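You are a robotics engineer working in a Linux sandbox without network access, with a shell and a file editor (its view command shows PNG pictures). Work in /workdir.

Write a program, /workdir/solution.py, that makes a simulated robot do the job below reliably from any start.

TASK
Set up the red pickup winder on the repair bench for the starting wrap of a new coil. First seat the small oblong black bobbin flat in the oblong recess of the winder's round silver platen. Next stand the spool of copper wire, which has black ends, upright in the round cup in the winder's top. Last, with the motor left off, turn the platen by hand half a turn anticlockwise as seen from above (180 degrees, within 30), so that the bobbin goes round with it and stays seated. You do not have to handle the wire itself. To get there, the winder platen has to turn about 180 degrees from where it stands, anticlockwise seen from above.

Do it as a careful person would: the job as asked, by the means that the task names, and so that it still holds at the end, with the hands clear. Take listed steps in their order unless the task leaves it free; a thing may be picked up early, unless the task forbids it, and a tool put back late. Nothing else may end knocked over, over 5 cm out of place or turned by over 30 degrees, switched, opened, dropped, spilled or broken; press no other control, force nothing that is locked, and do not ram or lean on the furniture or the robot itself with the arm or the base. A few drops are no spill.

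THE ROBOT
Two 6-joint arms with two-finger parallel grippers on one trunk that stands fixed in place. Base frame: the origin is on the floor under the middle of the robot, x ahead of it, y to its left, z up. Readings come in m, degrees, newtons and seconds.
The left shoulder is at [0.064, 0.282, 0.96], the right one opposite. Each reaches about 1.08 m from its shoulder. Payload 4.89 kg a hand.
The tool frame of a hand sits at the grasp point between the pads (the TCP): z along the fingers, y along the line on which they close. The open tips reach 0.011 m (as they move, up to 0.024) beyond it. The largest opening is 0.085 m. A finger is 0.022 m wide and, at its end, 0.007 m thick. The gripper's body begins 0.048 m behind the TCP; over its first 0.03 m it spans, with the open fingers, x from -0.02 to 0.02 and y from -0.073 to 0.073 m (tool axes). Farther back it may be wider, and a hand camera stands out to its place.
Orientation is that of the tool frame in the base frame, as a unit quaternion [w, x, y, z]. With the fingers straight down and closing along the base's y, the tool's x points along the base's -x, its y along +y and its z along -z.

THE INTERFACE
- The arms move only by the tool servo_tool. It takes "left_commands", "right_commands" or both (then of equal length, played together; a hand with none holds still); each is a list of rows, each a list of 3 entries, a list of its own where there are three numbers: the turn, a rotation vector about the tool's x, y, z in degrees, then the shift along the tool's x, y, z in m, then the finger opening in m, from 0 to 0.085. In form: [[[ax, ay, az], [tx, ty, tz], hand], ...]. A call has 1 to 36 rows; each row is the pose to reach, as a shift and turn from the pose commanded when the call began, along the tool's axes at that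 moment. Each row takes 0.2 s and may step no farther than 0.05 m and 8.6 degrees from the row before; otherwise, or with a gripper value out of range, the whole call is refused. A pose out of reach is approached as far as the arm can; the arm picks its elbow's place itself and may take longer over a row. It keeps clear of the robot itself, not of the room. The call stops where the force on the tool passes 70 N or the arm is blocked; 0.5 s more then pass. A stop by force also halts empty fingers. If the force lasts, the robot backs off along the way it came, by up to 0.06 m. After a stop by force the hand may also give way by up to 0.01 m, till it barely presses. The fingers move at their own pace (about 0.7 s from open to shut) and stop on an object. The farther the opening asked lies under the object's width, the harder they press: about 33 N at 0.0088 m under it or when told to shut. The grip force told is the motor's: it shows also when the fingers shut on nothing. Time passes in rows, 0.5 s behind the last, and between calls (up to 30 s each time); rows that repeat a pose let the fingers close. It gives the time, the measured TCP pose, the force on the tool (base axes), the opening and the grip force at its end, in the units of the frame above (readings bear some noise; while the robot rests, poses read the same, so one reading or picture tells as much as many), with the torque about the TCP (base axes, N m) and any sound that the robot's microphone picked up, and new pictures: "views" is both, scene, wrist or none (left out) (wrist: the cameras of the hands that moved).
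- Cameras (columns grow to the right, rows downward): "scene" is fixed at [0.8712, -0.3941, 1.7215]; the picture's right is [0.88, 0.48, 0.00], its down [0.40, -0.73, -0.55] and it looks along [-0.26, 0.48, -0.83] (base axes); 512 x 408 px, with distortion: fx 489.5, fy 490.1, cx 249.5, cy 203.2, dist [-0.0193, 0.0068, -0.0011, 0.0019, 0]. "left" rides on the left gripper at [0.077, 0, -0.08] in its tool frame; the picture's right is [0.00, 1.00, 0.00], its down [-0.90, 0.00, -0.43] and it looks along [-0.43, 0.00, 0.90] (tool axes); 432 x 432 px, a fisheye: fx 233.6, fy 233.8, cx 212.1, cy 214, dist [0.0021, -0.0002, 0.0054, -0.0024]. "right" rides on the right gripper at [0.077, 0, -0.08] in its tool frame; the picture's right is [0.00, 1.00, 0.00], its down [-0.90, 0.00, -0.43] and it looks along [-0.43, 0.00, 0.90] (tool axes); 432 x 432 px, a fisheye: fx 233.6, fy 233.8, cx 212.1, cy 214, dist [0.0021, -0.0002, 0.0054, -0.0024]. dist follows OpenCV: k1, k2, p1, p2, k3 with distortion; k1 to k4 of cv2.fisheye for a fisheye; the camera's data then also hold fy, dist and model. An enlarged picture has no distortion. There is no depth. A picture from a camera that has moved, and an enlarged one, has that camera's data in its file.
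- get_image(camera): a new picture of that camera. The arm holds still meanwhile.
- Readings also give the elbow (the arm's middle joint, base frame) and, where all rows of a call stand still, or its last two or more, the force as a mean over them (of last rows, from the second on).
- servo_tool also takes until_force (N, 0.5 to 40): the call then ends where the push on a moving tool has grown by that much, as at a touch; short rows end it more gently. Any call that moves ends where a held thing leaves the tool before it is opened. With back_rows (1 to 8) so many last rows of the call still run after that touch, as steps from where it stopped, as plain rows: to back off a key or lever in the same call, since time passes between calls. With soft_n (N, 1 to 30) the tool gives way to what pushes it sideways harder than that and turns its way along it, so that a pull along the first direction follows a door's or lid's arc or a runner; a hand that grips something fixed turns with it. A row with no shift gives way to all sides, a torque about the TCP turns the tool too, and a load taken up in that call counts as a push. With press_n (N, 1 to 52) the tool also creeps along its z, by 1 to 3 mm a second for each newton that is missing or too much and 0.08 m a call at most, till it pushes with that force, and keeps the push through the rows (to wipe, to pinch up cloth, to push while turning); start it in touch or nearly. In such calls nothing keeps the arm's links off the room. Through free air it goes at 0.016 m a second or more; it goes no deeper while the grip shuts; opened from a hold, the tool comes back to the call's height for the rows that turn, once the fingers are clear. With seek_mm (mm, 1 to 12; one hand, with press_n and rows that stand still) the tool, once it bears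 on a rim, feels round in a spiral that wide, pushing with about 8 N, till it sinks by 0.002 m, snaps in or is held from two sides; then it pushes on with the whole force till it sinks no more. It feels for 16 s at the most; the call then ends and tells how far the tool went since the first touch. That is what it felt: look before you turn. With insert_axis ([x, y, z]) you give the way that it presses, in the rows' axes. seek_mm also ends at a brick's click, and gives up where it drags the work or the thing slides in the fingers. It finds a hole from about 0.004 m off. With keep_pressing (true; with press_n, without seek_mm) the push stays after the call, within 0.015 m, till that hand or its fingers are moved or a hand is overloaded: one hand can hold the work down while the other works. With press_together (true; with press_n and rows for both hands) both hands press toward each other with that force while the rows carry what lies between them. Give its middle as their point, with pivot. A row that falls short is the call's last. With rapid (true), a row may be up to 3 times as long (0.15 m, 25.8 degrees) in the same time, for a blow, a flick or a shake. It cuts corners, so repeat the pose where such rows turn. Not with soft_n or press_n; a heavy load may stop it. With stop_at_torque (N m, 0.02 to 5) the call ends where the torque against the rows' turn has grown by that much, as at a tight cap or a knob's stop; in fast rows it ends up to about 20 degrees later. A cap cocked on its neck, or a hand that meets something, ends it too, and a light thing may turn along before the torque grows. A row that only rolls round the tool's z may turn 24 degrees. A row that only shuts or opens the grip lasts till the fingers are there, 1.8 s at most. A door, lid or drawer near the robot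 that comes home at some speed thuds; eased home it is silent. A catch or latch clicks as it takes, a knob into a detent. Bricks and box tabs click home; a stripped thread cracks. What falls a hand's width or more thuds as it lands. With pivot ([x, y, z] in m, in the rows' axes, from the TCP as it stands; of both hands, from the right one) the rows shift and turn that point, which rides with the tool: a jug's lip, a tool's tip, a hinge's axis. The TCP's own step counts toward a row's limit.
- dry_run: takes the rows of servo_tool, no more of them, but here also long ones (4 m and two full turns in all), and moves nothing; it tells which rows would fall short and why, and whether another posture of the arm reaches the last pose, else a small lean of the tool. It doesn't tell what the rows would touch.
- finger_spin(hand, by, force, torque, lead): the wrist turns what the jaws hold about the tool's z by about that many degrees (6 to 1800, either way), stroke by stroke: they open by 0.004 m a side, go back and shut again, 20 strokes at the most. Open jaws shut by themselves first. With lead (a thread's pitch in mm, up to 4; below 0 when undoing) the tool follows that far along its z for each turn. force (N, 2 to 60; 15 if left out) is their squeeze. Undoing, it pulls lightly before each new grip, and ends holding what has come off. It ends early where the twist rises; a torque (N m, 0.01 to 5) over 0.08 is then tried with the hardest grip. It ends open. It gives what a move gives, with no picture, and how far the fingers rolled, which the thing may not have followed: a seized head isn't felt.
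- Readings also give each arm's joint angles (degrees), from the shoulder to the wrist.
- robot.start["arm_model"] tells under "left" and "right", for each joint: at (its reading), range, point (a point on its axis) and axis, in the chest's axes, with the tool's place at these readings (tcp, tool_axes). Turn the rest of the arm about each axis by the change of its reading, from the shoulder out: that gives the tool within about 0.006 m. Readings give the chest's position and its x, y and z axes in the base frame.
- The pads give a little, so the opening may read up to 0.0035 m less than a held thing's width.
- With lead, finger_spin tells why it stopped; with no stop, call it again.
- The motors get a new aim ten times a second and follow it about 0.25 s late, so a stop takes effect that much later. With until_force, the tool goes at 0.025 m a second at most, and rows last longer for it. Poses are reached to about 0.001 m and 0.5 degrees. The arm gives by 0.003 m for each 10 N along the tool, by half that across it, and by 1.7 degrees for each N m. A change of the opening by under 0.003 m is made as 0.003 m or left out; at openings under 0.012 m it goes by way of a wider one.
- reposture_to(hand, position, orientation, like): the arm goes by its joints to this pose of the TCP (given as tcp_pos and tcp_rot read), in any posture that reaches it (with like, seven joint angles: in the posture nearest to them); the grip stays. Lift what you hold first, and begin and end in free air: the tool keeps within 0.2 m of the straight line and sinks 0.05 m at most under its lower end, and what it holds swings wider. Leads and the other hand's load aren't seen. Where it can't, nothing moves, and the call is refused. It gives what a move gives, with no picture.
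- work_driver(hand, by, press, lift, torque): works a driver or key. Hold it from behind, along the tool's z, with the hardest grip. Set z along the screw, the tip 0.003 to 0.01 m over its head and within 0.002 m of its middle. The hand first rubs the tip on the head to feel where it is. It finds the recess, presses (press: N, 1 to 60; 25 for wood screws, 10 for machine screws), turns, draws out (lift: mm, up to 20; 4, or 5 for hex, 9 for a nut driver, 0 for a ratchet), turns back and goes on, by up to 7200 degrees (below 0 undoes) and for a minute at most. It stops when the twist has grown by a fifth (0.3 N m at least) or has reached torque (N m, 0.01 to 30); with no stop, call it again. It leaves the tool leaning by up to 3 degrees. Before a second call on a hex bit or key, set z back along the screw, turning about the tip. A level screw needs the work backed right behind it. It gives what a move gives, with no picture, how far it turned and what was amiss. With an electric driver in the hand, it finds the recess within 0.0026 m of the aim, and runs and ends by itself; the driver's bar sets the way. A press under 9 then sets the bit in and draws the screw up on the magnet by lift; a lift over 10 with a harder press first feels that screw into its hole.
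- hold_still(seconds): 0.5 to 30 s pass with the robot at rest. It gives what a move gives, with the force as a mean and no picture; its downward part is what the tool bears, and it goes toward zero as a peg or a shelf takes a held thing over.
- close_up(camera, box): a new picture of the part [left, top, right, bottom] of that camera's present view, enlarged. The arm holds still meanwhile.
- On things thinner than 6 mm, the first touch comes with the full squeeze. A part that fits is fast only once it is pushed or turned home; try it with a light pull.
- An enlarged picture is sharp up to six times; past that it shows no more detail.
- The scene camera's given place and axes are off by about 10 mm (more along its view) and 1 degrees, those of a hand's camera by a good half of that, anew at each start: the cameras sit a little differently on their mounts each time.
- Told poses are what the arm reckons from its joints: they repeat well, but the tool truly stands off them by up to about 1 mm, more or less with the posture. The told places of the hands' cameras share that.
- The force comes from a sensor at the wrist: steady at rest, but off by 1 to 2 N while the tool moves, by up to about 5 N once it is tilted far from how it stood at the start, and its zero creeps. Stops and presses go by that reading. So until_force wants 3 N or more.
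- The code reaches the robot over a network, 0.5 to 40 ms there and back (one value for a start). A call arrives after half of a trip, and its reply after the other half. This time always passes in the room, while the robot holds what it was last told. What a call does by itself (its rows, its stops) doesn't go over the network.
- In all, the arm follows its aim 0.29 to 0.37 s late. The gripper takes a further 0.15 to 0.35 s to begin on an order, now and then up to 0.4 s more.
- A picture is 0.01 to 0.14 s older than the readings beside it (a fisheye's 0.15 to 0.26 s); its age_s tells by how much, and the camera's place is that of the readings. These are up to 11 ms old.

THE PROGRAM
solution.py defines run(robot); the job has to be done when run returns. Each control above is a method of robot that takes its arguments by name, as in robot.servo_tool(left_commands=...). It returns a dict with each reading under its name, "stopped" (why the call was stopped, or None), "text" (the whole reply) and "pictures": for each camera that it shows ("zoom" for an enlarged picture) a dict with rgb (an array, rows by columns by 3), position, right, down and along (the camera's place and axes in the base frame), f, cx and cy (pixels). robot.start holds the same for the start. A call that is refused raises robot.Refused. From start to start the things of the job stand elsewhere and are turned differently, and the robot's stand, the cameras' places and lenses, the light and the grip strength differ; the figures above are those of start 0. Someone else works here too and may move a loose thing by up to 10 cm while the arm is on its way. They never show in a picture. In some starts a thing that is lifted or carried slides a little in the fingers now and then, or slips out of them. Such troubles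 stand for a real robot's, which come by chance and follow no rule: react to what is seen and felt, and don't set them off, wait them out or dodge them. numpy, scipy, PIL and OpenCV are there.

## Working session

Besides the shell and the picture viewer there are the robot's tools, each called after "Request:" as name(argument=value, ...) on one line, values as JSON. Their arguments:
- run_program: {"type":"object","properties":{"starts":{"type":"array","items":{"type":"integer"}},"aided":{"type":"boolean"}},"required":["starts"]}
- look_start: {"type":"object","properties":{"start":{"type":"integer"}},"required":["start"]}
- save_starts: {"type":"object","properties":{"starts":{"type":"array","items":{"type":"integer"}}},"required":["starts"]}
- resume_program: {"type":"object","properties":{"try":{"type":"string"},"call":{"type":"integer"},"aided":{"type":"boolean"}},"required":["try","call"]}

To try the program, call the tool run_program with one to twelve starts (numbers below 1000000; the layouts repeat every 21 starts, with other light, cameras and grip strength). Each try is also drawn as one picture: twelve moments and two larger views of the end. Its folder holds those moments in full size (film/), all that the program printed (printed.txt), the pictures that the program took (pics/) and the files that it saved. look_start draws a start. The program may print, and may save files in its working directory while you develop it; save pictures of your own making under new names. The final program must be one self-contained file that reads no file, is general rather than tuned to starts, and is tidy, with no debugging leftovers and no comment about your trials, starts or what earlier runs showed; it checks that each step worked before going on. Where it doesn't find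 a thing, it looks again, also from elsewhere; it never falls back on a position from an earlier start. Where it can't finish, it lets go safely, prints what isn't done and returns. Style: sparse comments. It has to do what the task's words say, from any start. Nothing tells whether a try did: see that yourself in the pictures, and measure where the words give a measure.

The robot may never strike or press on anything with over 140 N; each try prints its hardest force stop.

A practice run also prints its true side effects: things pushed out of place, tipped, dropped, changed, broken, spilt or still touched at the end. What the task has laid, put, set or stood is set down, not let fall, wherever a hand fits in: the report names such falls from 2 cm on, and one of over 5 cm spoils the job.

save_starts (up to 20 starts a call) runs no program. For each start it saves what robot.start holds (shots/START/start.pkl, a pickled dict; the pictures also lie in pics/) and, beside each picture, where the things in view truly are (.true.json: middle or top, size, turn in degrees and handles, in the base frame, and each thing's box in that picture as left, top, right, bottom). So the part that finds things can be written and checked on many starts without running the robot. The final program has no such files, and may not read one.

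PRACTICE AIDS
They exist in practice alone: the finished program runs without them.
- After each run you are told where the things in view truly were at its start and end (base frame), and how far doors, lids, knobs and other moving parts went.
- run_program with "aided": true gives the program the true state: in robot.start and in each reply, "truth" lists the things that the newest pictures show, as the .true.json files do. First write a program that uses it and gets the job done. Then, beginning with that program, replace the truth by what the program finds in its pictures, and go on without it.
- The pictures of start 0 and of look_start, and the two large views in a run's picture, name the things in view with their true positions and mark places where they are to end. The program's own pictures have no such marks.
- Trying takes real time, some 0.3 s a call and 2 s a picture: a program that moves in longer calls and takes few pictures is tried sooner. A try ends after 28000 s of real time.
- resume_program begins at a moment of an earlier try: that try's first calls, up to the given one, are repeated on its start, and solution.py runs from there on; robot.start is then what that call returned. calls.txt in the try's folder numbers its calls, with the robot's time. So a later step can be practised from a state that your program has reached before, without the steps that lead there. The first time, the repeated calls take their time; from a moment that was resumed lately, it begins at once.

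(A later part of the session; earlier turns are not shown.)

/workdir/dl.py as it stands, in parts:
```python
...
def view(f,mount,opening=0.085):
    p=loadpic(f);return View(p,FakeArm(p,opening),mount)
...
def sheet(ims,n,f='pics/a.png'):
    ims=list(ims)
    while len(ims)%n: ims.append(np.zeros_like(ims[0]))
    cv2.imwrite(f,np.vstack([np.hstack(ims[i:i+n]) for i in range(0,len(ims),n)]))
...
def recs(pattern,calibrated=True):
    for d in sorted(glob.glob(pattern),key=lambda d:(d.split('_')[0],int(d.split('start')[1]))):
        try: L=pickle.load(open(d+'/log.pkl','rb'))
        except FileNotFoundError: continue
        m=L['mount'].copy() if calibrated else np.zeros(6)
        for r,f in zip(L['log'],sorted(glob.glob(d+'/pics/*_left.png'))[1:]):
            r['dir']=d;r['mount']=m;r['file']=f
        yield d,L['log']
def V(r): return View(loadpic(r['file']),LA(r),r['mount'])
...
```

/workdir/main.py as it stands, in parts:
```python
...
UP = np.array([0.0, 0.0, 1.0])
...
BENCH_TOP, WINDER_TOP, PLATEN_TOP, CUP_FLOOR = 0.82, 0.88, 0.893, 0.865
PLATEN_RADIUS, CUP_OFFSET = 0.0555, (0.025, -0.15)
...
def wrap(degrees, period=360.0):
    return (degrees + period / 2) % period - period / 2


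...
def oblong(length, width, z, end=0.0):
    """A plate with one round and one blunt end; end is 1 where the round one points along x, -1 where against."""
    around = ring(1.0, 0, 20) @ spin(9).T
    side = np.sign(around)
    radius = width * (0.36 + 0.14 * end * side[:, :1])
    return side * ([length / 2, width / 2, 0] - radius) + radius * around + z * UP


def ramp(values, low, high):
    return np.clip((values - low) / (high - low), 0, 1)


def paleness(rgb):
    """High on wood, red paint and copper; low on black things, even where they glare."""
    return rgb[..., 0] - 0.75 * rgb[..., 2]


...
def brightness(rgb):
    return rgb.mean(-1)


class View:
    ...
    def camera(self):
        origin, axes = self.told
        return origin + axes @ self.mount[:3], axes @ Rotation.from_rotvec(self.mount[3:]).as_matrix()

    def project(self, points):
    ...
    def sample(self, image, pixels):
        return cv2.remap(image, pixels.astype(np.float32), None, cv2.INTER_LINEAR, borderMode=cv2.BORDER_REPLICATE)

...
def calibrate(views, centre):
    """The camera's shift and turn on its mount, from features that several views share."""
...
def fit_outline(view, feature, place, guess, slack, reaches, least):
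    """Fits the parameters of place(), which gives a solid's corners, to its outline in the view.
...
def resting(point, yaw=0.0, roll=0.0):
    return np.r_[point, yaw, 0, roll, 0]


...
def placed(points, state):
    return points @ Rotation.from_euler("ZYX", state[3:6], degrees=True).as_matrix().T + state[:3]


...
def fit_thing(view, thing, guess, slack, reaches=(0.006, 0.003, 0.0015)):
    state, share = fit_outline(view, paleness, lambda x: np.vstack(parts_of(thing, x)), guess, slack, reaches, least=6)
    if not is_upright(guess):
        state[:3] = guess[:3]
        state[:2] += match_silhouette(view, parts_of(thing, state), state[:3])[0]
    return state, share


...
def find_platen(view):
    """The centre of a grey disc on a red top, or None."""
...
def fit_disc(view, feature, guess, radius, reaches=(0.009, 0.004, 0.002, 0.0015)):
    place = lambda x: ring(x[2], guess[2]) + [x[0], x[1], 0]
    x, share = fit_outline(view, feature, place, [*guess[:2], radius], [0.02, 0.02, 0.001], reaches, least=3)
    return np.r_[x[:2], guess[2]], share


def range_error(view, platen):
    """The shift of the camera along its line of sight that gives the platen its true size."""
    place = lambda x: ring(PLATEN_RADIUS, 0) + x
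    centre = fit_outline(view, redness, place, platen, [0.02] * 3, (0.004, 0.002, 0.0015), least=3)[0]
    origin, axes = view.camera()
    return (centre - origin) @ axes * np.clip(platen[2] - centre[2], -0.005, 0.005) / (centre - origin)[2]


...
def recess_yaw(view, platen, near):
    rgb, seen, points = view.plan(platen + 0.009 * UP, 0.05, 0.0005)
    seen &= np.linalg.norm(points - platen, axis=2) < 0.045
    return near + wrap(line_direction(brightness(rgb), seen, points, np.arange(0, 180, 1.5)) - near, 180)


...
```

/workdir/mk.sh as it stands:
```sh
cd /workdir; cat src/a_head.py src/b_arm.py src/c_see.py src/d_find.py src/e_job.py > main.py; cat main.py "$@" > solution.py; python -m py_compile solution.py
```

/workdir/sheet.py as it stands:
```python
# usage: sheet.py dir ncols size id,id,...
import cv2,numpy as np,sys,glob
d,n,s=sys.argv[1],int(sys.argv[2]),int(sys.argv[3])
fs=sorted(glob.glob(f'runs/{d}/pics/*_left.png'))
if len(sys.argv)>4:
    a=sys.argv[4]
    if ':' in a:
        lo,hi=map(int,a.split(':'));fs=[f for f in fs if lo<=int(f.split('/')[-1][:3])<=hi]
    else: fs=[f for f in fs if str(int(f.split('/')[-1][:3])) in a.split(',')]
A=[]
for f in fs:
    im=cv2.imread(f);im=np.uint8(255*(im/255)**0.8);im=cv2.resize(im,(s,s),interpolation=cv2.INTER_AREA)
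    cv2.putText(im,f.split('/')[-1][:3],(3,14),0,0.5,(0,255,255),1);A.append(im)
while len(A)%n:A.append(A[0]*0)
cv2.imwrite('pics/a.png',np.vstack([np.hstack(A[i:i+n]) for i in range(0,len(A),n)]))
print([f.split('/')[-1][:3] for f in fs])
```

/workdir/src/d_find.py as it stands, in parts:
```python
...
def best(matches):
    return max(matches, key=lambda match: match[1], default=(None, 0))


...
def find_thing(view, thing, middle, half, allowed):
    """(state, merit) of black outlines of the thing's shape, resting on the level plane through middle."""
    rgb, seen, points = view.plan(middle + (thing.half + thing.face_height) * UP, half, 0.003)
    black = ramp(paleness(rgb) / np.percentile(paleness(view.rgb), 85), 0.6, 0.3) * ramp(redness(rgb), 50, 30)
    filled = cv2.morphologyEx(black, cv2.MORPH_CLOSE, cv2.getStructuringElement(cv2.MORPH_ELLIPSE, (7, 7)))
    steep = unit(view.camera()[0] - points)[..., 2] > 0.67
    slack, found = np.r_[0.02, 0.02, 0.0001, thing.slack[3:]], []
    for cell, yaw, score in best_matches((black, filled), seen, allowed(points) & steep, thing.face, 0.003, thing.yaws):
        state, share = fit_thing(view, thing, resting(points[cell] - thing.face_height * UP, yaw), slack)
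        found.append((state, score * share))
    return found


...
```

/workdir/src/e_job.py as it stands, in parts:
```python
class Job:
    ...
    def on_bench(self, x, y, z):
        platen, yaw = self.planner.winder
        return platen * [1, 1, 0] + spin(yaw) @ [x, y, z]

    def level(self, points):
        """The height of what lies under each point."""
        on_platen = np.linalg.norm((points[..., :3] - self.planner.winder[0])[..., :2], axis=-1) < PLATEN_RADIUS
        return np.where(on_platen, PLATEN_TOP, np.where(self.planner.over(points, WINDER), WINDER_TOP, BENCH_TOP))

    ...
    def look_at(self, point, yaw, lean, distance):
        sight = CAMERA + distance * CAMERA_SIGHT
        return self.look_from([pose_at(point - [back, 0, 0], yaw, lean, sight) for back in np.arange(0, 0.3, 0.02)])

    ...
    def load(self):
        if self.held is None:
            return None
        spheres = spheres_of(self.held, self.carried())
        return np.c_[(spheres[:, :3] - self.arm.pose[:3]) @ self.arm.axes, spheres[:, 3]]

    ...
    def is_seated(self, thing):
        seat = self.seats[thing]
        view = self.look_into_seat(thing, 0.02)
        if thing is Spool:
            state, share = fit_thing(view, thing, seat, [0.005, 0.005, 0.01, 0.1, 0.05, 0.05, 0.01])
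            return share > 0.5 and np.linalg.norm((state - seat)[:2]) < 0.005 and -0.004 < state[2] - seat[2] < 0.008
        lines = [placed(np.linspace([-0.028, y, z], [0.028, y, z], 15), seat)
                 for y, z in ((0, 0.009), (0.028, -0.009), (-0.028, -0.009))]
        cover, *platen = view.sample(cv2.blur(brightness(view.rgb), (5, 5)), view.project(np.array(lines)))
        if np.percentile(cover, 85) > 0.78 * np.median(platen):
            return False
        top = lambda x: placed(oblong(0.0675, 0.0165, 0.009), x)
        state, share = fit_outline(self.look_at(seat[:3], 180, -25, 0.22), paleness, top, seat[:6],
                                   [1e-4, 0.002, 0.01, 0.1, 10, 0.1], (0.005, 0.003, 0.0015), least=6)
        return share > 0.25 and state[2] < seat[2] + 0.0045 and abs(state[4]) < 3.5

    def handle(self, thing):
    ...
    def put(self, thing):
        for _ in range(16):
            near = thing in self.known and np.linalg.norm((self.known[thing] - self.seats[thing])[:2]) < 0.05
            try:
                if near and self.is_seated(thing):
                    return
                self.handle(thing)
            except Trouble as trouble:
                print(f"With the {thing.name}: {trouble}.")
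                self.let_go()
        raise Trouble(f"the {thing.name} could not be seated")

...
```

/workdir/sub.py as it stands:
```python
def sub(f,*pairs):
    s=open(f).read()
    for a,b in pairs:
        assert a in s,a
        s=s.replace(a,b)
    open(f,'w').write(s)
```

Request:
run_program(starts=[2005,2012,2026,2033])

```text
start 2005: the program ran to its end; ended at 225 s after 106 calls; force stops 0; side effects: none; picture: runs/025_start2005/film.png
truly, at the start (base frame, m): pickup bobbin middle [0.393, 0.261, 0.829], turned 160.0 degrees; winder platen recess top [0.85, 0.075, 0.893], turned -90.0 degrees; copper wire spool middle [0.226, 0.039, 0.847], turned -166.0 degrees; winder spool cup top [0.875, -0.075, 0.865], turned -90.0 degrees; winder platen middle [0.85, 0.075, 0.89], turned to -0.0 degrees (shut 0.0, open 360.0); cable tester test button middle [0.608, 0.282, 0.868], slid to -0.0 (shut 0.0, open 0.002); green patch cable second jack middle [0.49, 0.41, 0.827], turned -179.0 degrees; green patch cable first jack middle [0.535, 0.41, 0.827], turned 0.0 degrees; green patch cable middle [0.512, 0.289, 0.823]; component tester clamp lever middle [0.655, 0.435, 0.88], turned to 0.0 degrees (shut 0.0, open 70.0); component tester test button middle [0.572, 0.46, 0.851], slid to -0.0 (shut 0.0, open 0.002); cable tester middle [0.63, 0.32, 0.842], turned -90.0 degrees; rechargeable aa cell middle [0.621, 0.207, 0.848], turned -90.0 degrees; component tester middle [0.61, 0.46, 0.834], turned -90.0 degrees; rechargeable aa cell middle [0.621, 0.171, 0.848], turned -90.0 degrees; pickup winder run switch middle [0.765, -0.095, 0.885], turned to -7.0 degrees (shut -7.0, open 7.0)
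truly, at the end (base frame, m): pickup bobbin middle [0.849, 0.074, 0.902], turned 86.0 degrees; winder platen recess top [0.85, 0.075, 0.893], turned 84.0 degrees; copper wire spool middle [0.875, -0.076, 0.892], turned -31.0 degrees; winder spool cup top [0.875, -0.075, 0.865], turned -90.0 degrees; winder platen middle [0.85, 0.075, 0.89], turned to 174.5 degrees (shut 0.0, open 360.0); cable tester test button middle [0.608, 0.282, 0.868], slid to -0.0 (shut 0.0, open 0.002); rechargeable aa cell middle [0.621, 0.207, 0.848], turned -90.0 degrees; rechargeable aa cell middle [0.621, 0.171, 0.848], turned -90.0 degrees; alkaline aa cell middle [0.621, 0.135, 0.848], turned -90.0 degrees; six v six valve middle [0.669, 0.149, 0.865], turned -90.0 degrees; el eighty-four valve middle [0.669, 0.178, 0.86], turned -90.0 degrees; yellow patch cable first jack middle [0.535, 0.16, 0.827], turned -1.0 degrees; twelve ax seven valve middle [0.669, 0.207, 0.85], turned -90.0 degrees; nine volt battery middle [0.621, 0.099, 0.846], turned -90.0 degrees; yellow patch cable second jack middle [0.49, 0.16, 0.827], turned -1.0 degrees; green patch cable middle [0.512, 0.289, 0.823]
truly, parts that move: winder platen turns from 0 (shut) to 360 (open) degrees: -0 at the start, -0.1 to 174.5 on the way, 174.5 at the end; cable tester test button slides from 0 (shut) to 2 (open) mm: -0 at the start, -0 to -0 on the way, -0 at the end; component tester clamp lever turns from 0 (shut) to 70 (open) degrees: 0 at the start, 0 to 0 on the way, 0 at the end; component tester test button slides from 0 (shut) to 2 (open) mm: -0 at the start, -0 to -0 on the way, -0 at the end; pickup winder run switch turns from -7 (shut) to 7 (open) degrees: -7 at the start, -7 to -7 on the way, -7 at the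 end; pickup winder reset button slides from 0 (shut) to 2 (open) mm: -0 at the start, -0 to -0 on the way, -0 at the end; pickup winder speed knob turns from 0 (shut) to 270 (open) degrees: 0 at the start, 0 to 0 on the way, 0 at the end; valve tester test button slides from 0 (shut) to 2 (open) mm: -0 at the start, -0 to -0 on the way, -0 at the end
The platen has turned by 175 degrees.
Done.

start 2012: the program ran to its end; ended at 228 s after 111 calls; force stops 0; side effects: none; picture: runs/025_start2012/film.png
truly, at the start (base frame, m): pickup bobbin middle [0.384, 0.253, 0.829], turned -138.0 degrees; winder platen recess top [0.9, 0.075, 0.893], turned -90.0 degrees; copper wire spool middle [0.578, -0.152, 0.847], turned -142.0 degrees; winder spool cup top [0.925, -0.075, 0.865], turned -90.0 degrees; winder platen middle [0.9, 0.075, 0.89], turned to -0.0 degrees (shut 0.0, open 360.0); cable tester test button middle [0.658, 0.282, 0.868], slid to -0.0 (shut 0.0, open 0.002); green patch cable middle [0.562, 0.289, 0.823]; yellow patch cable second jack middle [0.54, 0.16, 0.827], turned -1.0 degrees; rechargeable aa cell middle [0.671, 0.207, 0.848], turned -90.0 degrees; yellow patch cable first jack middle [0.585, 0.16, 0.827], turned -1.0 degrees; green patch cable second jack middle [0.54, 0.41, 0.827], turned -179.0 degrees; rechargeable aa cell middle [0.671, 0.171, 0.848], turned -90.0 degrees; cable tester middle [0.68, 0.32, 0.842], turned -90.0 degrees; green patch cable first jack middle [0.585, 0.41, 0.827], turned -1.0 degrees; alkaline aa cell middle [0.671, 0.135, 0.848], turned -90.0 degrees; el eighty-four valve middle [0.719, 0.178, 0.86], turned -90.0 degrees
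truly, at the end (base frame, m): pickup bobbin middle [0.9, 0.074, 0.902], turned 89.0 degrees; winder platen recess top [0.9, 0.075, 0.893], turned 89.0 degrees; copper wire spool middle [0.926, -0.076, 0.892], turned -126.0 degrees; winder spool cup top [0.925, -0.075, 0.865], turned -90.0 degrees; winder platen middle [0.9, 0.075, 0.89], turned to 178.6 degrees (shut 0.0, open 360.0); cable tester test button middle [0.658, 0.282, 0.868], slid to -0.0 (shut 0.0, open 0.002); rechargeable aa cell middle [0.671, 0.207, 0.848], turned -90.0 degrees; yellow patch cable second jack middle [0.54, 0.16, 0.827], turned -1.0 degrees; rechargeable aa cell middle [0.671, 0.171, 0.848], turned -90.0 degrees; yellow patch cable first jack middle [0.585, 0.16, 0.827], turned -1.0 degrees; alkaline aa cell middle [0.671, 0.135, 0.848], turned -90.0 degrees; green patch cable middle [0.562, 0.289, 0.823]; six v six valve middle [0.719, 0.149, 0.865], turned -90.0 degrees; el eighty-four valve middle [0.719, 0.178, 0.86], turned -90.0 degrees; nine volt battery middle [0.671, 0.099, 0.846], turned -90.0 degrees; twelve ax seven valve middle [0.719, 0.207, 0.85], turned -90.0 degrees
truly, parts that move: winder platen turns from 0 (shut) to 360 (open) degrees: -0 at the start, -0 to 178.7 on the way, 178.6 at the end; cable tester test button slides from 0 (shut) to 2 (open) mm: -0 at the start, -0 to -0 on the way, -0 at the end; pickup winder reset button slides from 0 (shut) to 2 (open) mm: -0 at the start, -0 to -0 on the way, -0 at the end; pickup winder speed knob turns from 0 (shut) to 270 (open) degrees: 0 at the start, 0 to 0 on the way, 0 at the end; pickup winder run switch turns from -7 (shut) to 7 (open) degrees: -7 at the start, -7 to -7 on the way, -7 at the end; valve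 tester test button slides from 0 (shut) to 2 (open) mm: -0 at the start, -0 to -0 on the way, -0 at the end; valve tester needle turns from 0 (shut) to 84 (open) degrees: 0 at the start, 0 to 0 on the way, 0 at the end; component tester test button slides from 0 (shut) to 2 (open) mm: -0 at the start, -0 to -0 on the way, -0 at the end
With the bobbin: stopped in row 8 (left hand): the held thing left the tool; the commanded pose is now the measured one.
The platen has turned by 179 degrees.
Done.

start 2026: the program ran to its end; ended at 226 s after 103 calls; force stops 0; side effects: none; picture: runs/025_start2026/film.png
truly, at the start (base frame, m): pickup bobbin middle [0.393, 0.261, 0.829], turned 160.0 degrees; winder platen recess top [0.85, 0.075, 0.893], turned -90.0 degrees; copper wire spool middle [0.226, 0.039, 0.847], turned -166.0 degrees; winder spool cup top [0.875, -0.075, 0.865], turned -90.0 degrees; winder platen middle [0.85, 0.075, 0.89], turned to -0.0 degrees (shut 0.0, open 360.0); cable tester test button middle [0.608, 0.282, 0.868], slid to -0.0 (shut 0.0, open 0.002); component tester clamp lever middle [0.655, 0.435, 0.88], turned to 0.0 degrees (shut 0.0, open 70.0); cable tester middle [0.63, 0.32, 0.842], turned -90.0 degrees; valve tester type knob middle [0.795, 0.36, 0.898], turned to 0.0 degrees (shut 0.0, open 270.0); valve tester test button middle [0.795, 0.27, 0.893], slid to -0.0 (shut 0.0, open 0.002); rechargeable aa cell middle [0.621, 0.207, 0.848], turned -90.0 degrees; twelve ax seven valve middle [0.669, 0.207, 0.85], turned -90.0 degrees; el eighty-four valve middle [0.669, 0.178, 0.86], turned -90.0 degrees; rechargeable aa cell middle [0.621, 0.171, 0.848], turned -90.0 degrees; six v six valve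 middle [0.669, 0.149, 0.865], turned -90.0 degrees; valve tester power switch middle [0.795, 0.43, 0.895], turned to -7.0 degrees (shut -7.0, open 7.0)
truly, at the end (base frame, m): pickup bobbin middle [0.85, 0.075, 0.902], turned 83.0 degrees; winder platen recess top [0.85, 0.075, 0.893], turned 83.0 degrees; copper wire spool middle [0.875, -0.077, 0.892], turned -35.0 degrees; winder spool cup top [0.875, -0.075, 0.865], turned -90.0 degrees; winder platen middle [0.85, 0.075, 0.89], turned to 172.7 degrees (shut 0.0, open 360.0); cable tester test button middle [0.608, 0.282, 0.868], slid to -0.0 (shut 0.0, open 0.002); rechargeable aa cell middle [0.621, 0.207, 0.848], turned -90.0 degrees; rechargeable aa cell middle [0.621, 0.171, 0.848], turned -90.0 degrees; alkaline aa cell middle [0.621, 0.135, 0.848], turned -90.0 degrees; six v six valve middle [0.669, 0.149, 0.865], turned -90.0 degrees; el eighty-four valve middle [0.669, 0.178, 0.86], turned -90.0 degrees; yellow patch cable first jack middle [0.535, 0.16, 0.827], turned -1.0 degrees; nine volt battery middle [0.621, 0.099, 0.846], turned -90.0 degrees; twelve ax seven valve middle [0.669, 0.207, 0.85], turned -90.0 degrees; yellow patch cable second jack middle [0.49, 0.16, 0.827], turned -1.0 degrees; green patch cable middle [0.512, 0.289, 0.823]
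truly, parts that move: winder platen turns from 0 (shut) to 360 (open) degrees: -0 at the start, -0.1 to 173 on the way, 172.7 at the end; cable tester test button slides from 0 (shut) to 2 (open) mm: -0 at the start, -0 to -0 on the way, -0 at the end; component tester clamp lever turns from 0 (shut) to 70 (open) degrees: 0 at the start, 0 to 0 on the way, 0 at the end; valve tester type knob turns from 0 (shut) to 270 (open) degrees: 0 at the start, 0 to 0 on the way, 0 at the end; valve tester test button slides from 0 (shut) to 2 (open) mm: -0 at the start, -0 to -0 on the way, -0 at the end; valve tester power switch turns from -7 (shut) to 7 (open) degrees: -7 at the start, -7 to -7 on the way, -7 at the end; pickup winder reset button slides from 0 (shut) to 2 (open) mm: -0 at the start, -0 to -0 on the way, -0 at the end; pickup winder speed knob turns from 0 (shut) to 270 (open) degrees: 0 at the start, 0 to 0 on the way, 0 at the end
The platen has turned by 172 degrees.
Done.

start 2033: the program ran to its end; ended at 1428 s after 560 calls; force stops 0; side effects: none; picture: runs/025_start2033/film.png
truly, at the start (base frame, m): pickup bobbin middle [0.384, 0.253, 0.829], turned -138.0 degrees; winder platen recess top [0.9, 0.075, 0.893], turned -90.0 degrees; copper wire spool middle [0.578, -0.152, 0.847], turned -142.0 degrees; winder spool cup top [0.925, -0.075, 0.865], turned -90.0 degrees; winder platen middle [0.9, 0.075, 0.89], turned to -0.0 degrees (shut 0.0, open 360.0); cable tester test button middle [0.658, 0.282, 0.868], slid to -0.0 (shut 0.0, open 0.002); green patch cable middle [0.562, 0.289, 0.823]; yellow patch cable second jack middle [0.54, 0.16, 0.827], turned -1.0 degrees; yellow patch cable first jack middle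 [0.585, 0.16, 0.827], turned -1.0 degrees; rechargeable aa cell middle [0.671, 0.207, 0.848], turned -90.0 degrees; rechargeable aa cell middle [0.671, 0.171, 0.848], turned -90.0 degrees; alkaline aa cell middle [0.671, 0.135, 0.848], turned -90.0 degrees; green patch cable second jack middle [0.54, 0.41, 0.827], turned -179.0 degrees; cable tester middle [0.68, 0.32, 0.842], turned -90.0 degrees; green patch cable first jack middle [0.585, 0.41, 0.827], turned -1.0 degrees; el eighty-four valve middle [0.719, 0.178, 0.86], turned -90.0 degrees
truly, at the end (base frame, m): pickup bobbin middle [0.899, 0.075, 0.902], turned -90.0 degrees; winder platen recess top [0.9, 0.075, 0.893], turned -90.0 degrees; copper wire spool middle [0.578, -0.152, 0.847], turned -142.0 degrees; winder spool cup top [0.925, -0.075, 0.865], turned -90.0 degrees; winder platen middle [0.9, 0.075, 0.89], turned to -0.0 degrees (shut 0.0, open 360.0); six v six valve middle [0.719, 0.149, 0.865], turned -90.0 degrees; el eighty-four valve middle [0.719, 0.178, 0.86], turned -90.0 degrees; twelve ax seven valve middle [0.719, 0.207, 0.85], turned -90.0 degrees; rechargeable aa cell middle [0.671, 0.171, 0.848], turned -90.0 degrees; alkaline aa cell middle [0.671, 0.135, 0.848], turned -90.0 degrees; rechargeable aa cell middle [0.671, 0.207, 0.848], turned -90.0 degrees; four hundred seventy microfarad capacitor middle [0.719, 0.12, 0.837], turned -90.0 degrees; nine volt battery middle [0.671, 0.099, 0.846], turned -90.0 degrees; two hundred twenty microfarad capacitor middle [0.719, 0.091, 0.837], turned -90.0 degrees; parts tray middle [0.695, 0.135, 0.828], turned -90.0 degrees; valve tester test button middle [0.845, 0.27, 0.893], slid to -0.0 (shut 0.0, open 0.002)
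truly, parts that move: winder platen turns from 0 (shut) to 360 (open) degrees: -0 at the start, -0 to -0 on the way, -0 at the end; cable tester test button slides from 0 (shut) to 2 (open) mm: -0 at the start, -0 to -0 on the way, -0 at the end; pickup winder reset button slides from 0 (shut) to 2 (open) mm: -0 at the start, -0 to -0 on the way, -0 at the end; pickup winder speed knob turns from 0 (shut) to 270 (open) degrees: 0 at the start, 0 to 0 on the way, 0 at the end; pickup winder run switch turns from -7 (shut) to 7 (open) degrees: -7 at the start, -7 to -7 on the way, -7 at the end; valve tester test button slides from 0 (shut) to 2 (open) mm: -0 at the start, -0 to -0 on the way, -0 at the end; valve tester needle turns from 0 (shut) to 84 (open) degrees: 0 at the start, 0 to 0 on the way, 0 at the end; component tester test button slides from 0 (shut) to 2 (open) mm: -0 at the start, -0 to -0 on the way, -0 at the end
With the bobbin: the hand has no room at the bobbin.
With the bobbin: the hand has no room at the bobbin.
With the bobbin: the bobbin is not in sight.
With the bobbin: the hand has no room at the bobbin.
With the bobbin: the hand has no room at the bobbin.
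With the bobbin: the hand has no room at the bobbin.
With the bobbin: the hand has no room at the bobbin.
With the bobbin: the hand has no room at the bobbin.
With the bobbin: there is no free way for the arm.
With the bobbin: the hand has no room at the bobbin.
With the bobbin: the hand has no room at the bobbin.
With the bobbin: the hand has no room at the bobbin.
With the bobbin: the hand has no room at the bobbin.
With the bobbin: there is no free way for the arm.
With the bobbin: there is no room to look.
Stopped: the bobbin could not be seated.
Not done: seating the bobbin, standing the spool in its cup, turning the platen.
```

```bash
cd /workdir && python sheet.py 025_start2033 4 380 44:76
```

```text
['048', '051', '061', '064', '067', '069', '072', '074']
```

View /workdir/pics/a.png

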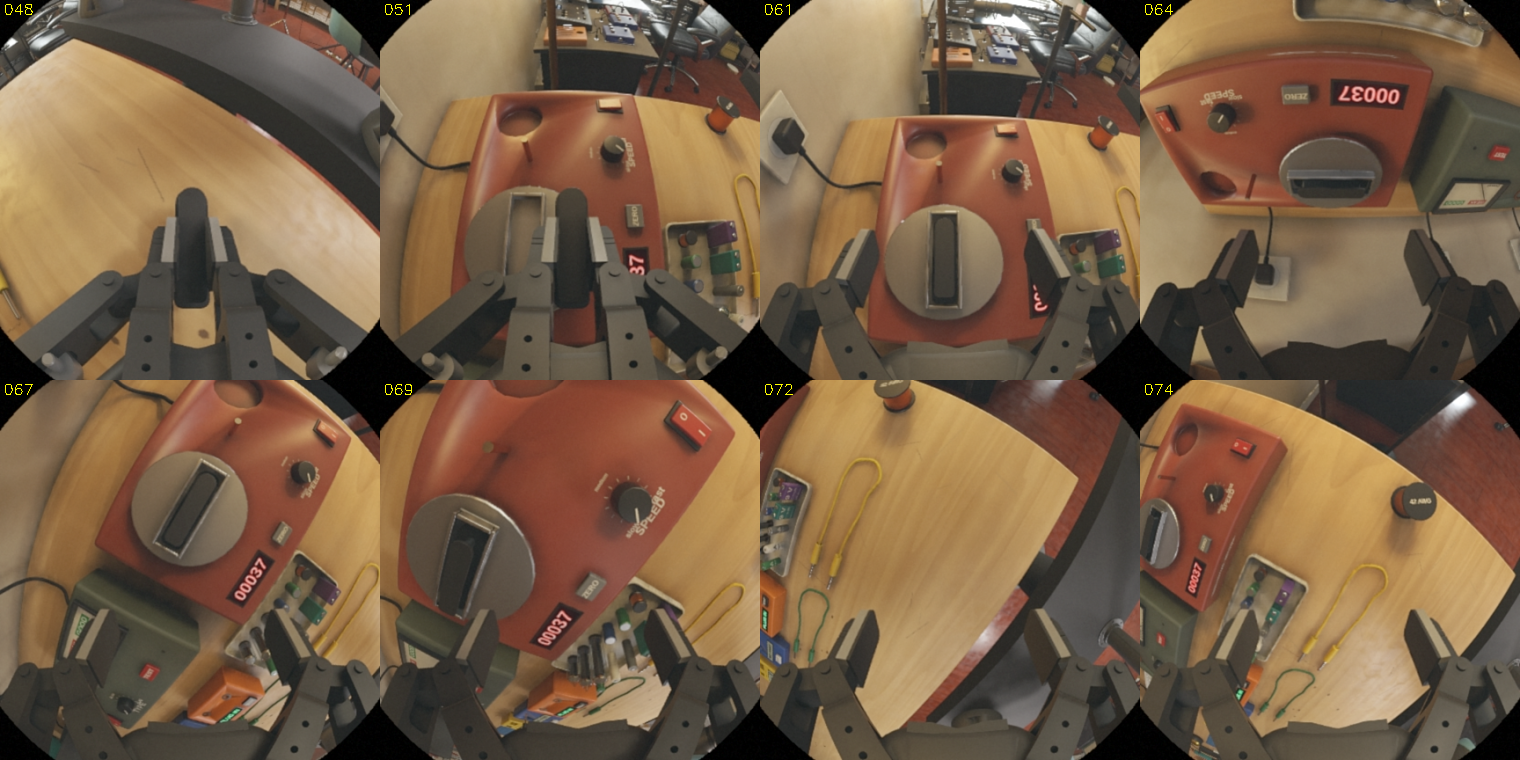

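```bash
cd /workdir && cat > t30.py <<'EOF'
# collect side views (lean -25, yaw 180) with calibrated mounts -> side.pkl
from dl import *
import json
class R: pass
r=R(); r.start=pickle.load(open('shots/0/start.pkl','rb'))
def poseof(v):
    R=v.tool;return np.degrees(np.arctan2(R[0,1],-R[1,1]))%360,np.degrees(np.arctan2(R[2,0],-R[2,2]))
out=[]
for d in sorted(glob.glob('runs/02[2-5]_start*')):
    j=Job(r)
    fs=sorted(glob.glob(d+'/pics/*_left.png'))
    vs=[view(f,j.mount) for f in fs[1:9]]
    platen=find_platen(vs[0]);platen=find_platen(vs[1]) if platen is None else platen
    j.planner.winder=platen,0.
    j.mount[:],n=calibrate(vs[:7],j.on_bench(-0.13,-0.02,0.87))
    platen=fit_disc(vs[5],redness,platen,PLATEN_RADIUS,(0.025,0.012,0.006,0.003))[0]
    c=fit_disc(vs[7],redness,platen,PLATEN_RADIUS)[0];j.mount[:3]+=range_error(vs[7],c)
    seat=resting(c+0.009*UP,recess_yaw(vs[7],c,near=270))
    side=[k for k,f in enumerate(fs) if k>10 and np.allclose(poseof(view(f,j.mount)),(180,-25),atol=1.5)]
    for i,k in enumerate(side):
        s=seat.copy()
        if i and '2033' not in d and k>len(fs)-5: s[3]=recess_yaw(view(fs[k-2],j.mount),c,near=450)
        out.append(dict(file=fs[k],top=fs[k-1],mount=j.mount.copy(),seat=s,ok=True))
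pickle.dump(out,open('side.pkl','wb'));print(len(out))
EOF
time OMP_NUM_THREADS=1 python t30.py; cat > t31.py <<'EOF'
from dl import *
for o in pickle.load(open('side.pkl','rb')):
    v=view(o['file'],o['mount']);seat=o['seat']
    top=lambda x: placed(oblong(0.0675,0.0165,0.009),x)
    L=[]
    for feat,least in ((paleness,6),(brightness,8)):
        s,sh=fit_outline(v,feat,top,seat[:6],[1e-4,0.002,0.01,0.1,10,0.1],(0.005,0.003,0.0015),least=least)
        L.append('dz %5.1f pitch %5.1f share %.2f %s'%((s[2]-seat[2])*1e3,s[4],sh,'  ' if sh>0.25 and s[2]<seat[2]+0.0045 and abs(s[4])<3.5 else 'XX'))
    print(o['file'][9:-9].replace('/pics/',':').ljust(16),*L,sep=' | ')
EOF
OMP_NUM_THREADS=1 python t31.py > t31.txt; grep -c . t31.txt; grep 'XX' t31.txt; grep 2033 t31.txt; awk '{print $4,$6,$8}' t31.txt | sort -k3 | head -8
```

```text
70
70
start2033:064    | dz   7.7 pitch  -0.1 share 0.39 XX | dz  -4.0 pitch   0.2 share 0.47   
start2033:064    | dz   7.7 pitch  -0.1 share 0.39 XX | dz  -4.0 pitch   0.2 share 0.47   
7.7 -0.1 0.39
-0.4 1.3 0.41
-0.6 1.2 0.41
0.8 1.0 0.42
-0.2 0.3 0.43
-0.9 0.5 0.43
-1.1 -0.2 0.43
-1.2 -0.4 0.43
real	2m29.676s
user	2m52.384s
sys	0m8.752s
```

```bash
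cd /workdir && cat > t32.py <<'EOF'
from dl import *
O=pickle.load(open('side.pkl','rb'))
A=[];Bp=[]
for o in [O[-1],O[0],O[11],O[30]]:
    v=view(o['file'],o['mount']);seat=o['seat']
    top=lambda x: placed(oblong(0.0675,0.0165,0.009),x)
    s,sh=fit_outline(v,paleness,top,seat[:6],[1e-4,0.002,0.01,0.1,10,0.1],(0.005,0.003,0.0015),least=6)
    c=np.int32(v.project(seat[:3]));S=3
    im=cv2.resize(np.uint8(255*(v.picture['rgb'][:,:,::-1]/255)**0.7),None,fx=S,fy=S,interpolation=cv2.INTER_CUBIC)
    pl=cv2.resize(np.uint8(np.clip(cv2.GaussianBlur(paleness(v.rgb),(0,0),0.8)*5,0,255)),None,fx=S,fy=S,interpolation=cv2.INTER_CUBIC)[...,None].repeat(3,2).copy()
    for X,col in ((top(seat[:6]),(0,255,0)),(top(s),(0,0,255))):
        cv2.polylines(pl,[np.int32((v.project(X)+0.5)*S*16)],True,col,1,cv2.LINE_AA,4)
    cut=lambda im: im[(c[1]-50)*S:(c[1]+30)*S,(c[0]-62)*S:(c[0]+62)*S]
    A.append(cut(im));Bp.append(cut(pl))
sheet(A+Bp,4)
EOF
OMP_NUM_THREADS=1 python t32.py
```

```text
(no output)
```

View /workdir/pics/a.png

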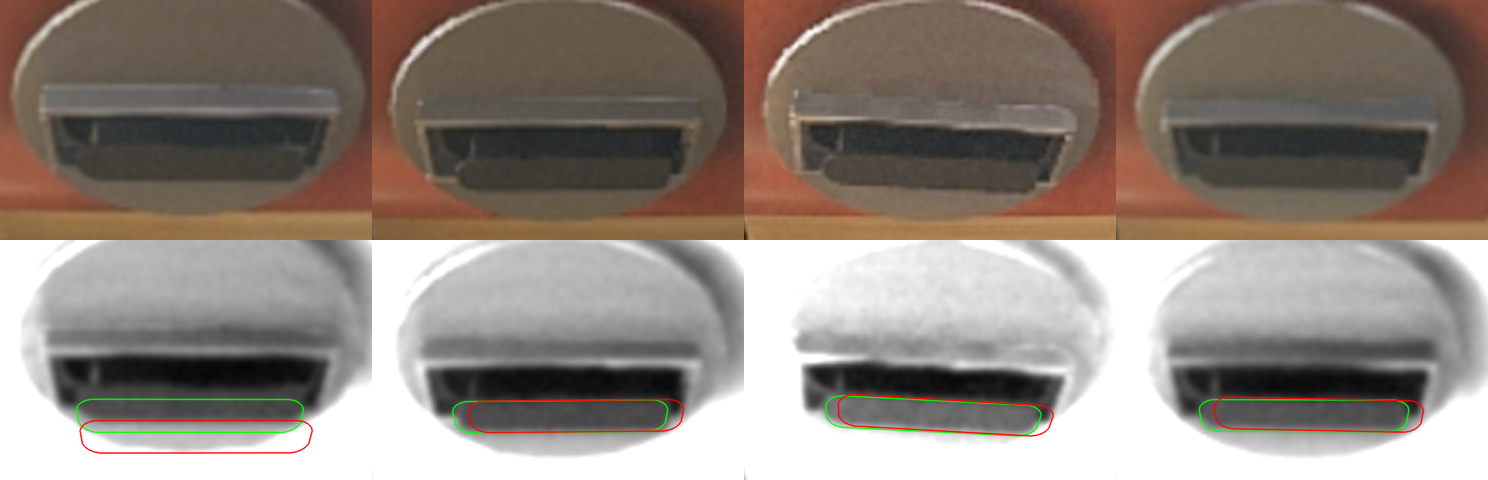

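```bash
cd /workdir && cat > t33.py <<'EOF'
from dl import *
O=pickle.load(open('side.pkl','rb'))
def poseof(v):
    R=v.tool;return np.degrees(np.arctan2(R[0,1],-R[1,1]))%360,np.degrees(np.arctan2(R[2,0],-R[2,2]))
cases=[(o['file'],view(o['file'],o['mount']),o['seat'],0.0,0) for o in O]
for d,log in recs('runs/0[12]*_start*'):
    for r in log:
        if 'seats' in r and 'bobbin' in r['seats'] and abs(r['pose'][4]+25)<1.5 and abs(wrap(r['pose'][3]-180))<1.5 and B in r['truth'] and r['tag']=='is_seated':
            t=r['truth'][B];cases.append((r['file'],V(r),r['seats']['bobbin'],t['centre'][2]-0.902,t['tilt']))
print(len(cases),[(c[0],round(c[3],4),c[4]) for c in cases if c[3]>0.001])
def score(v,seat,feat,h):
    s=resting(seat[:3],270+wrap(seat[3]-270,180))
    lines=[placed(np.linspace([-0.026,y,z],[0.026,y,z],15),s) for y,z in ((0,0.009),(0.008,0.009+h),(-0.036,-0.009))]
    top,beyond,platen=v.sample(cv2.blur(feat(v.rgb),(3,3)),v.project(np.array(lines)))
    return (np.percentile(beyond,15)-np.median(top))/(np.median(platen)-np.median(top)), np.percentile(beyond,15)/np.median(platen)
for feat in (paleness,brightness):
  for h in (0.004,0.005,0.006):
    pos=np.array([score(v,s,feat,h) for f,v,s,dz,_ in cases if dz<0.001])
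    neg=np.array([score(v,s,feat,h-0.0095) for f,v,s,dz,_ in cases if dz<0.001])
    real=np.array([score(v,s,feat,h) for f,v,s,dz,_ in cases if dz>=0.001]).reshape(-1,2)
    print(feat.__name__,h,'rel pos',np.sort(pos[:,0])[:3].round(2),'neg',np.sort(neg[:,0])[-3:].round(2),'| ratio pos',np.sort(pos[:,1])[:3].round(2),'neg',np.sort(neg[:,1])[-3:].round(2),'real',real.round(2).tolist())
EOF
OMP_NUM_THREADS=1 python t33.py
```

```text
131 []
paleness 0.004 rel pos [0.75 0.79 0.84] neg [0.01 0.05 0.07] | ratio pos [0.86 0.87 0.91] neg [0.49 0.5  0.51] real []
paleness 0.005 rel pos [0.85 0.9  0.91] neg [0.09 0.23 0.25] | ratio pos [0.92 0.94 0.95] neg [0.54 0.58 0.61] real []
paleness 0.006 rel pos [0.93 0.96 0.97] neg [0.3  0.42 0.49] | ratio pos [0.96 0.98 0.98] neg [0.62 0.68 0.73] real []
brightness 0.004 rel pos [0.93 0.95 0.95] neg [-0.    0.06  0.07] | ratio pos [0.97 0.98 0.98] neg [0.59 0.59 0.61] real []
brightness 0.005 rel pos [0.9  0.94 0.96] neg [0.11 0.24 0.31] | ratio pos [0.95 0.97 0.98] neg [0.6  0.66 0.72] real []
brightness 0.006 rel pos [0.88 0.91 0.94] neg [0.38 0.47 0.64] | ratio pos [0.94 0.96 0.98] neg [0.72 0.77 0.85] real []
```

```bash
cd /workdir && python - <<'EOF'
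from sub import sub
sub('src/e_job.py',
("""        lines = [placed(np.linspace([-0.028, y, z], [0.028, y, z], 15), seat)
                 for y, z in ((0, 0.009), (0.028, -0.009), (-0.028, -0.009))]
        cover, *platen = view.sample(cv2.blur(brightness(view.rgb), (5, 5)), view.project(np.array(lines)))
        if np.percentile(cover, 85) > 0.78 * np.median(platen):
            return False
        top = lambda x: placed(oblong(0.0675, 0.0165, 0.009), x)
        state, share = fit_outline(self.look_at(seat[:3], 180, -25, 0.22), paleness, top, seat[:6],
                                   [1e-4, 0.002, 0.01, 0.1, 10, 0.1], (0.005, 0.003, 0.0015), least=6)
        return share > 0.25 and state[2] < seat[2] + 0.0045 and abs(state[4]) < 3.5
""","""        return fills_recess(view, seat) and lies_low(self.look_at(seat[:3], 180, -25, 0.22), seat)
"""),
("""        for _ in range(16):
            near = thing in self.known and np.linalg.norm((self.known[thing] - self.seats[thing])[:2]) < 0.05
            try:
                if near and self.is_seated(thing):
""","""        reached = False
        for _ in range(16):
            reached |= thing in self.known and np.linalg.norm((self.known[thing] - self.seats[thing])[:2]) < 0.05
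            try:
                if reached and self.is_seated(thing):
"""))
open('src/d_find.py','a').write('''

def brightness_along(view, seat, *lines):
    """Samples lines that run along the recess, each given by how far it lies behind and above the seat."""
    state = resting(seat[:3], 270 + wrap(seat[3] - 270, 180))
    points = [placed(np.linspace([-0.027, *line], [0.027, *line], 15), state) for line in lines]
    return view.sample(cv2.blur(brightness(view.rgb), (3, 3)), view.project(np.array(points)))


def fills_recess(view, seat):
    """Seen from above, the recess is darker than the platen from end to end."""
    top, *platen = brightness_along(view, seat, (0, 0.009), (0.028, -0.009), (-0.028, -0.009))
    return np.percentile(top, 85) < 0.78 * np.median(platen)


def lies_low(view, seat):
    """Seen from the front, the platen shows just over the bobbin's top."""
    over, platen = brightness_along(view, seat, (0.008, 0.013), (-0.036, -0.009))
    return np.percentile(over, 15) > 0.78 * np.median(platen)
''')
EOF
sh mk.sh; cat > t34.py <<'EOF'
from dl import *
O=pickle.load(open('side.pkl','rb'))
def a(v,s):
    top,*p=brightness_along(v,s,(0,0.009),(0.028,-0.009),(-0.028,-0.009));return np.percentile(top,85)/np.median(p)
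def b(v,s):
    o,p=brightness_along(v,s,(0.008,0.013),(-0.036,-0.009));return np.percentile(o,15)/np.median(p)
pos=[a(view(o['top'],o['mount']),o['seat']) for o in O]
emp=[a(view(sorted(glob.glob(o['file'][:-13]+'/*_left.png'))[8],o['mount']),o['seat']) for o in O if o['seat'][3]<300]
low=[b(view(o['file'],o['mount']),o['seat']) for o in O]
for d,log in recs('runs/0[12]*_start*'):
    for r in log:
        if 'seats' in r and 'bobbin' in r['seats'] and B in r['truth'] and r['tag']=='is_seated' and abs(r['pose'][4]-55)<1.5 and abs(r['truth'][B]['centre'][2]-0.902)<0.001:
            pos.append(a(V(r),r['seats']['bobbin']))
print(len(pos),'filled',np.sort(pos)[-6:],len(emp),'empty',np.sort(emp)[:6],'low',np.sort(low)[:4])
print(all(fills_recess(view(o['top'],o['mount']),o['seat']) and lies_low(view(o['file'],o['mount']),o['seat']) for o in O))
EOF
OMP_NUM_THREADS=1 python t34.py
```

```text
105 filled [0.5181 0.5193 0.5228 0.5308 0.5328 0.5348] 36 empty [1.0461 1.0526 1.0553 1.0561 1.0588 1.0632] low [0.9641 0.9699 0.9771 0.9817]
True
```

```bash
cd /workdir && cat > t35.py <<'EOF'
from dl import *
O=pickle.load(open('side.pkl','rb'))
def poseof(v):
    R=v.tool;return np.degrees(np.arctan2(R[0,1],-R[1,1]))%360,np.degrees(np.arctan2(R[2,0],-R[2,2]))
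done=set();res=[];sh0=[];emp=[]
for o in O:
    d=o['file'][:-13]
    if d in done: continue
    done.add(d);fs=sorted(glob.glob(d+'/*_left.png'));m=o['mount']
    cup=view(fs[9],m);c,share=fit_disc(cup,paleness,np.r_[cup.tcp[:2],CUP_FLOOR],0.029)
    sh0.append((share,fit_disc(view(fs[8],m),redness,o['seat'][:3]-0.009*UP,PLATEN_RADIUS)[1]))
    seat=resting(c+0.027*UP,315)
    s,sh=fit_thing(cup,Spool,seat,[0.005,0.005,0.01,0.1,0.05,0.05,0.01]);emp.append((sh,np.linalg.norm((s-seat)[:2])*1e3,(s-seat)[2]*1e3))
    for f in fs[10:]:
        v=view(f,m)
        if np.allclose(poseof(v),(315,50),atol=1) and np.linalg.norm(v.tcp-cup.tcp-[0,0,0.02])<0.004:
            s,sh=fit_thing(v,Spool,seat,[0.005,0.005,0.01,0.1,0.05,0.05,0.01])
            res.append((sh,np.linalg.norm((s-seat)[:2])*1e3,(s-seat)[2]*1e3))
res=np.array(res);print(len(res));print('share',np.sort(res[:,0])[:5],'xy',np.sort(res[:,1])[-5:],'dz',np.sort(res[:,2])[[0,1,2,-3,-2,-1]])
print('seat shares cup',np.sort(np.array(sh0)[:,0])[:4],'platen',np.sort(np.array(sh0)[:,1])[:4]);print('empty',np.array(sorted(emp)[-5:]))
EOF
OMP_NUM_THREADS=1 python t35.py
```

```text
68
share [0.6979 0.7083 0.7083 0.7188 0.7188] xy [1.9889 2.0078 2.0529 2.0803 2.0805] dz [1.1091 1.3652 1.3698 5.5005 6.0289 6.6892]
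seat shares cup [0.9167 0.9375 0.9375 0.9583] platen [0.8214 0.8485 0.8596 0.8615]
empty [[  1.       1.65   -34.2024]
 [  1.       1.6919 -34.7381]
 [  1.       1.7969 -34.1945]
 [  1.       1.8832 -35.1394]
 [  1.       2.1694 -32.5915]]
```

```bash
cd /workdir && python - <<'EOF'
from sub import sub
sub('src/e_job.py',("-0.004 < state[2] - seat[2] < 0.008","-0.008 < state[2] - seat[2] < 0.011"))
EOF
sh mk.sh; awk 'length>120' solution.py; sed -n 76,92p runs/024_start2012/calls.txt; cat drop.py
```

```text
76 150.9 s servo_tool
77 150.9 s get_image
78 156.1 s servo_tool
79 157.9 s servo_tool
80 159.8 s servo_tool
81 162.5 s servo_tool
82 162.5 s get_image
83 165.1 s servo_tool
84 165.1 s get_image
85 167.7 s servo_tool
86 168.5 s servo_tool
87 170.2 s servo_tool
88 170.2 s get_image
89 172.9 s servo_tool
90 173.8 s servo_tool
91 175.5 s servo_tool
92 175.5 s get_image

import random
DROP = dict(at=None, want={Bobbin: 1, Spool: 1}, zone=(0.03, 1.0))
_play = Arm.play
def play(self, poses, **k):
    j = JOB[0] if JOB else None
    names = [f.name for f in traceback.extract_stack()]
    if j and j.held and 'insert' in names and 'follow' in names and DROP['want'][j.held] > 0:
        P = np.array(poses); base = BENCH_TOP + j.held.half - (j.carried()[2] - self.pose[2])
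        local = (P[:, :3] - j.planner.winder[0])
        rows = [i for i in range(2, len(P) - 2) if P[i, 2] - base > 0.05 and local[i, 0] > -0.2 and np.linalg.norm(P[i] - P[i - 1]) > 0]
        if rows:
            DROP['want'][j.held] -= 1
            i = max(random.choice(rows) - 1, 1)
            r = self.robot; orig = r.r.servo_tool; count = [0]
            def hook(s, name, kw):
                if name == 'servo_tool':
                    for row in kw['left_commands']:
                        if count[0] >= i: row[2] = j.held.width + 0.012
                        count[0] += 1
                return kw
            global HOOK
            HOOK = hook
            _play(self, list(P[:i + 3]) + [P[min(i + 2, len(P) - 1)]] * 3)
            HOOK = lambda s, name, k: k
            self.grip = j.held.width + 0.012
            print('DROP', j.held.name, (P[min(i + 2, len(P) - 1), :3] - j.planner.winder[0]).round(3))
            return 'the held thing left the tool'
    return _play(self, poses, **k)
Arm.play = play
```

```bash
cd /workdir && cat > t36.py <<'EOF'
from dl import *
class R: pass
r=R(); r.start=pickle.load(open('shots/0/start.pkl','rb'))
O=pickle.load(open('side.pkl','rb'))
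cases=[]
for key,lo in (('025_start2033',67),('024_start2012',103)):
    o=[o for o in O if key in o['file']][0]
    for f in sorted(glob.glob('runs/'+key+'/pics/*_left.png')):
        if int(f[-12:-9])>=lo: cases.append((f,view(f,o['mount']),o['seat'][:3]-0.009*UP,o['seat'][:3],'seated'))
for d,log in recs('runs/0[12]*_start*'):
    for x in log:
        if x.get('winder') is not None and x['tag'] in('inspect','guesses') and B in x['truth'] and not x['held']:
            t=np.array(x['truth'][B]['centre']);P=x['winder'][0]
            on=np.hypot(*(t-P)[:2])<0.055
            if on or np.hypot(*(t-P)[:2])>0.12: cases.append((x['file'],V(x),P,t,('seated' if t[2]<0.904 else 'on') if on else 'empty'))
res={}
for f,v,P,t,kind in cases:
    c=v.camera()[0]
    if np.hypot(*(c-P)[:2])>(0.25 if kind=='empty' else 0.12) or len(res.get(kind,[]))>60: continue
    j=Job(r);j.planner.winder=P,0.
    m=find_thing(v,Bobbin,j.on_bench(0,0,PLATEN_TOP),0.12,lambda p:j.level(p)==PLATEN_TOP)
    s,merit=best(m)
    res.setdefault(kind,[]).append((round(float(merit),2),None if s is None or kind=='empty' else int(np.hypot(*(s[:2]-t[:2]))*1e3)))
for k in res: print(k,len(res[k]),sorted(res[k],key=lambda a:a[0])[-25:] if k=='empty' else sorted(res[k],key=lambda a:a[0])[:25])
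EOF
echo before; OMP_NUM_THREADS=1 python t36.py
python - <<'EOF'
from sub import sub
sub('src/d_find.py',
("""    filled = cv2.morphologyEx""","""    if middle[2] == PLATEN_TOP:
        black = ramp(brightness(rgb) / np.percentile(brightness(rgb)[allowed(points)], 70), 0.8, 0.6)
    filled = cv2.morphologyEx"""))
EOF
sh mk.sh; echo after; OMP_NUM_THREADS=1 python t36.py
```

```text
before
seated 16 [(0.12, 45), (0.12, 43), (0.13, 44), (0.13, 46), (0.13, 45), (0.13, 42), (0.13, 47), (0.15, 45), (0.15, 45), (0.16, 46), (0.17, 43), (0.17, 43), (0.17, 32), (0.18, 50), (0.19, 43), (0.22, 4)]
empty 42 [(0.0, None), (0.0, None), (0.0, None), (0.0, None), (0.13, None), (0.15, None), (0.15, None), (0.15, None), (0.15, None), (0.16, None), (0.16, None), (0.16, None), (0.17, None), (0.17, None), (0.17, None), (0.18, None), (0.18, None), (0.19, None), (0.19, None), (0.19, None), (0.19, None), (0.2, None), (0.2, None), (0.2, None), (0.22, None)]
after
seated 16 [(0.41, 4), (0.41, 2), (0.41, 2), (0.41, 2), (0.41, 2), (0.42, 2), (0.45, 2), (0.45, 2), (0.46, 1), (0.46, 2), (0.46, 2), (0.46, 2), (0.55, 2), (0.55, 3), (0.69, 1), (0.83, 1)]
empty 42 [(0.0, None), (0.0, None), (0.0, None), (0.05, None), (0.15, None), (0.18, None), (0.18, None), (0.18, None), (0.19, None), (0.2, None), (0.2, None), (0.2, None), (0.2, None), (0.2, None), (0.2, None), (0.21, None), (0.21, None), (0.22, None), (0.22, None), (0.22, None), (0.22, None), (0.22, None), (0.22, None), (0.22, None), (0.23, None)]
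```

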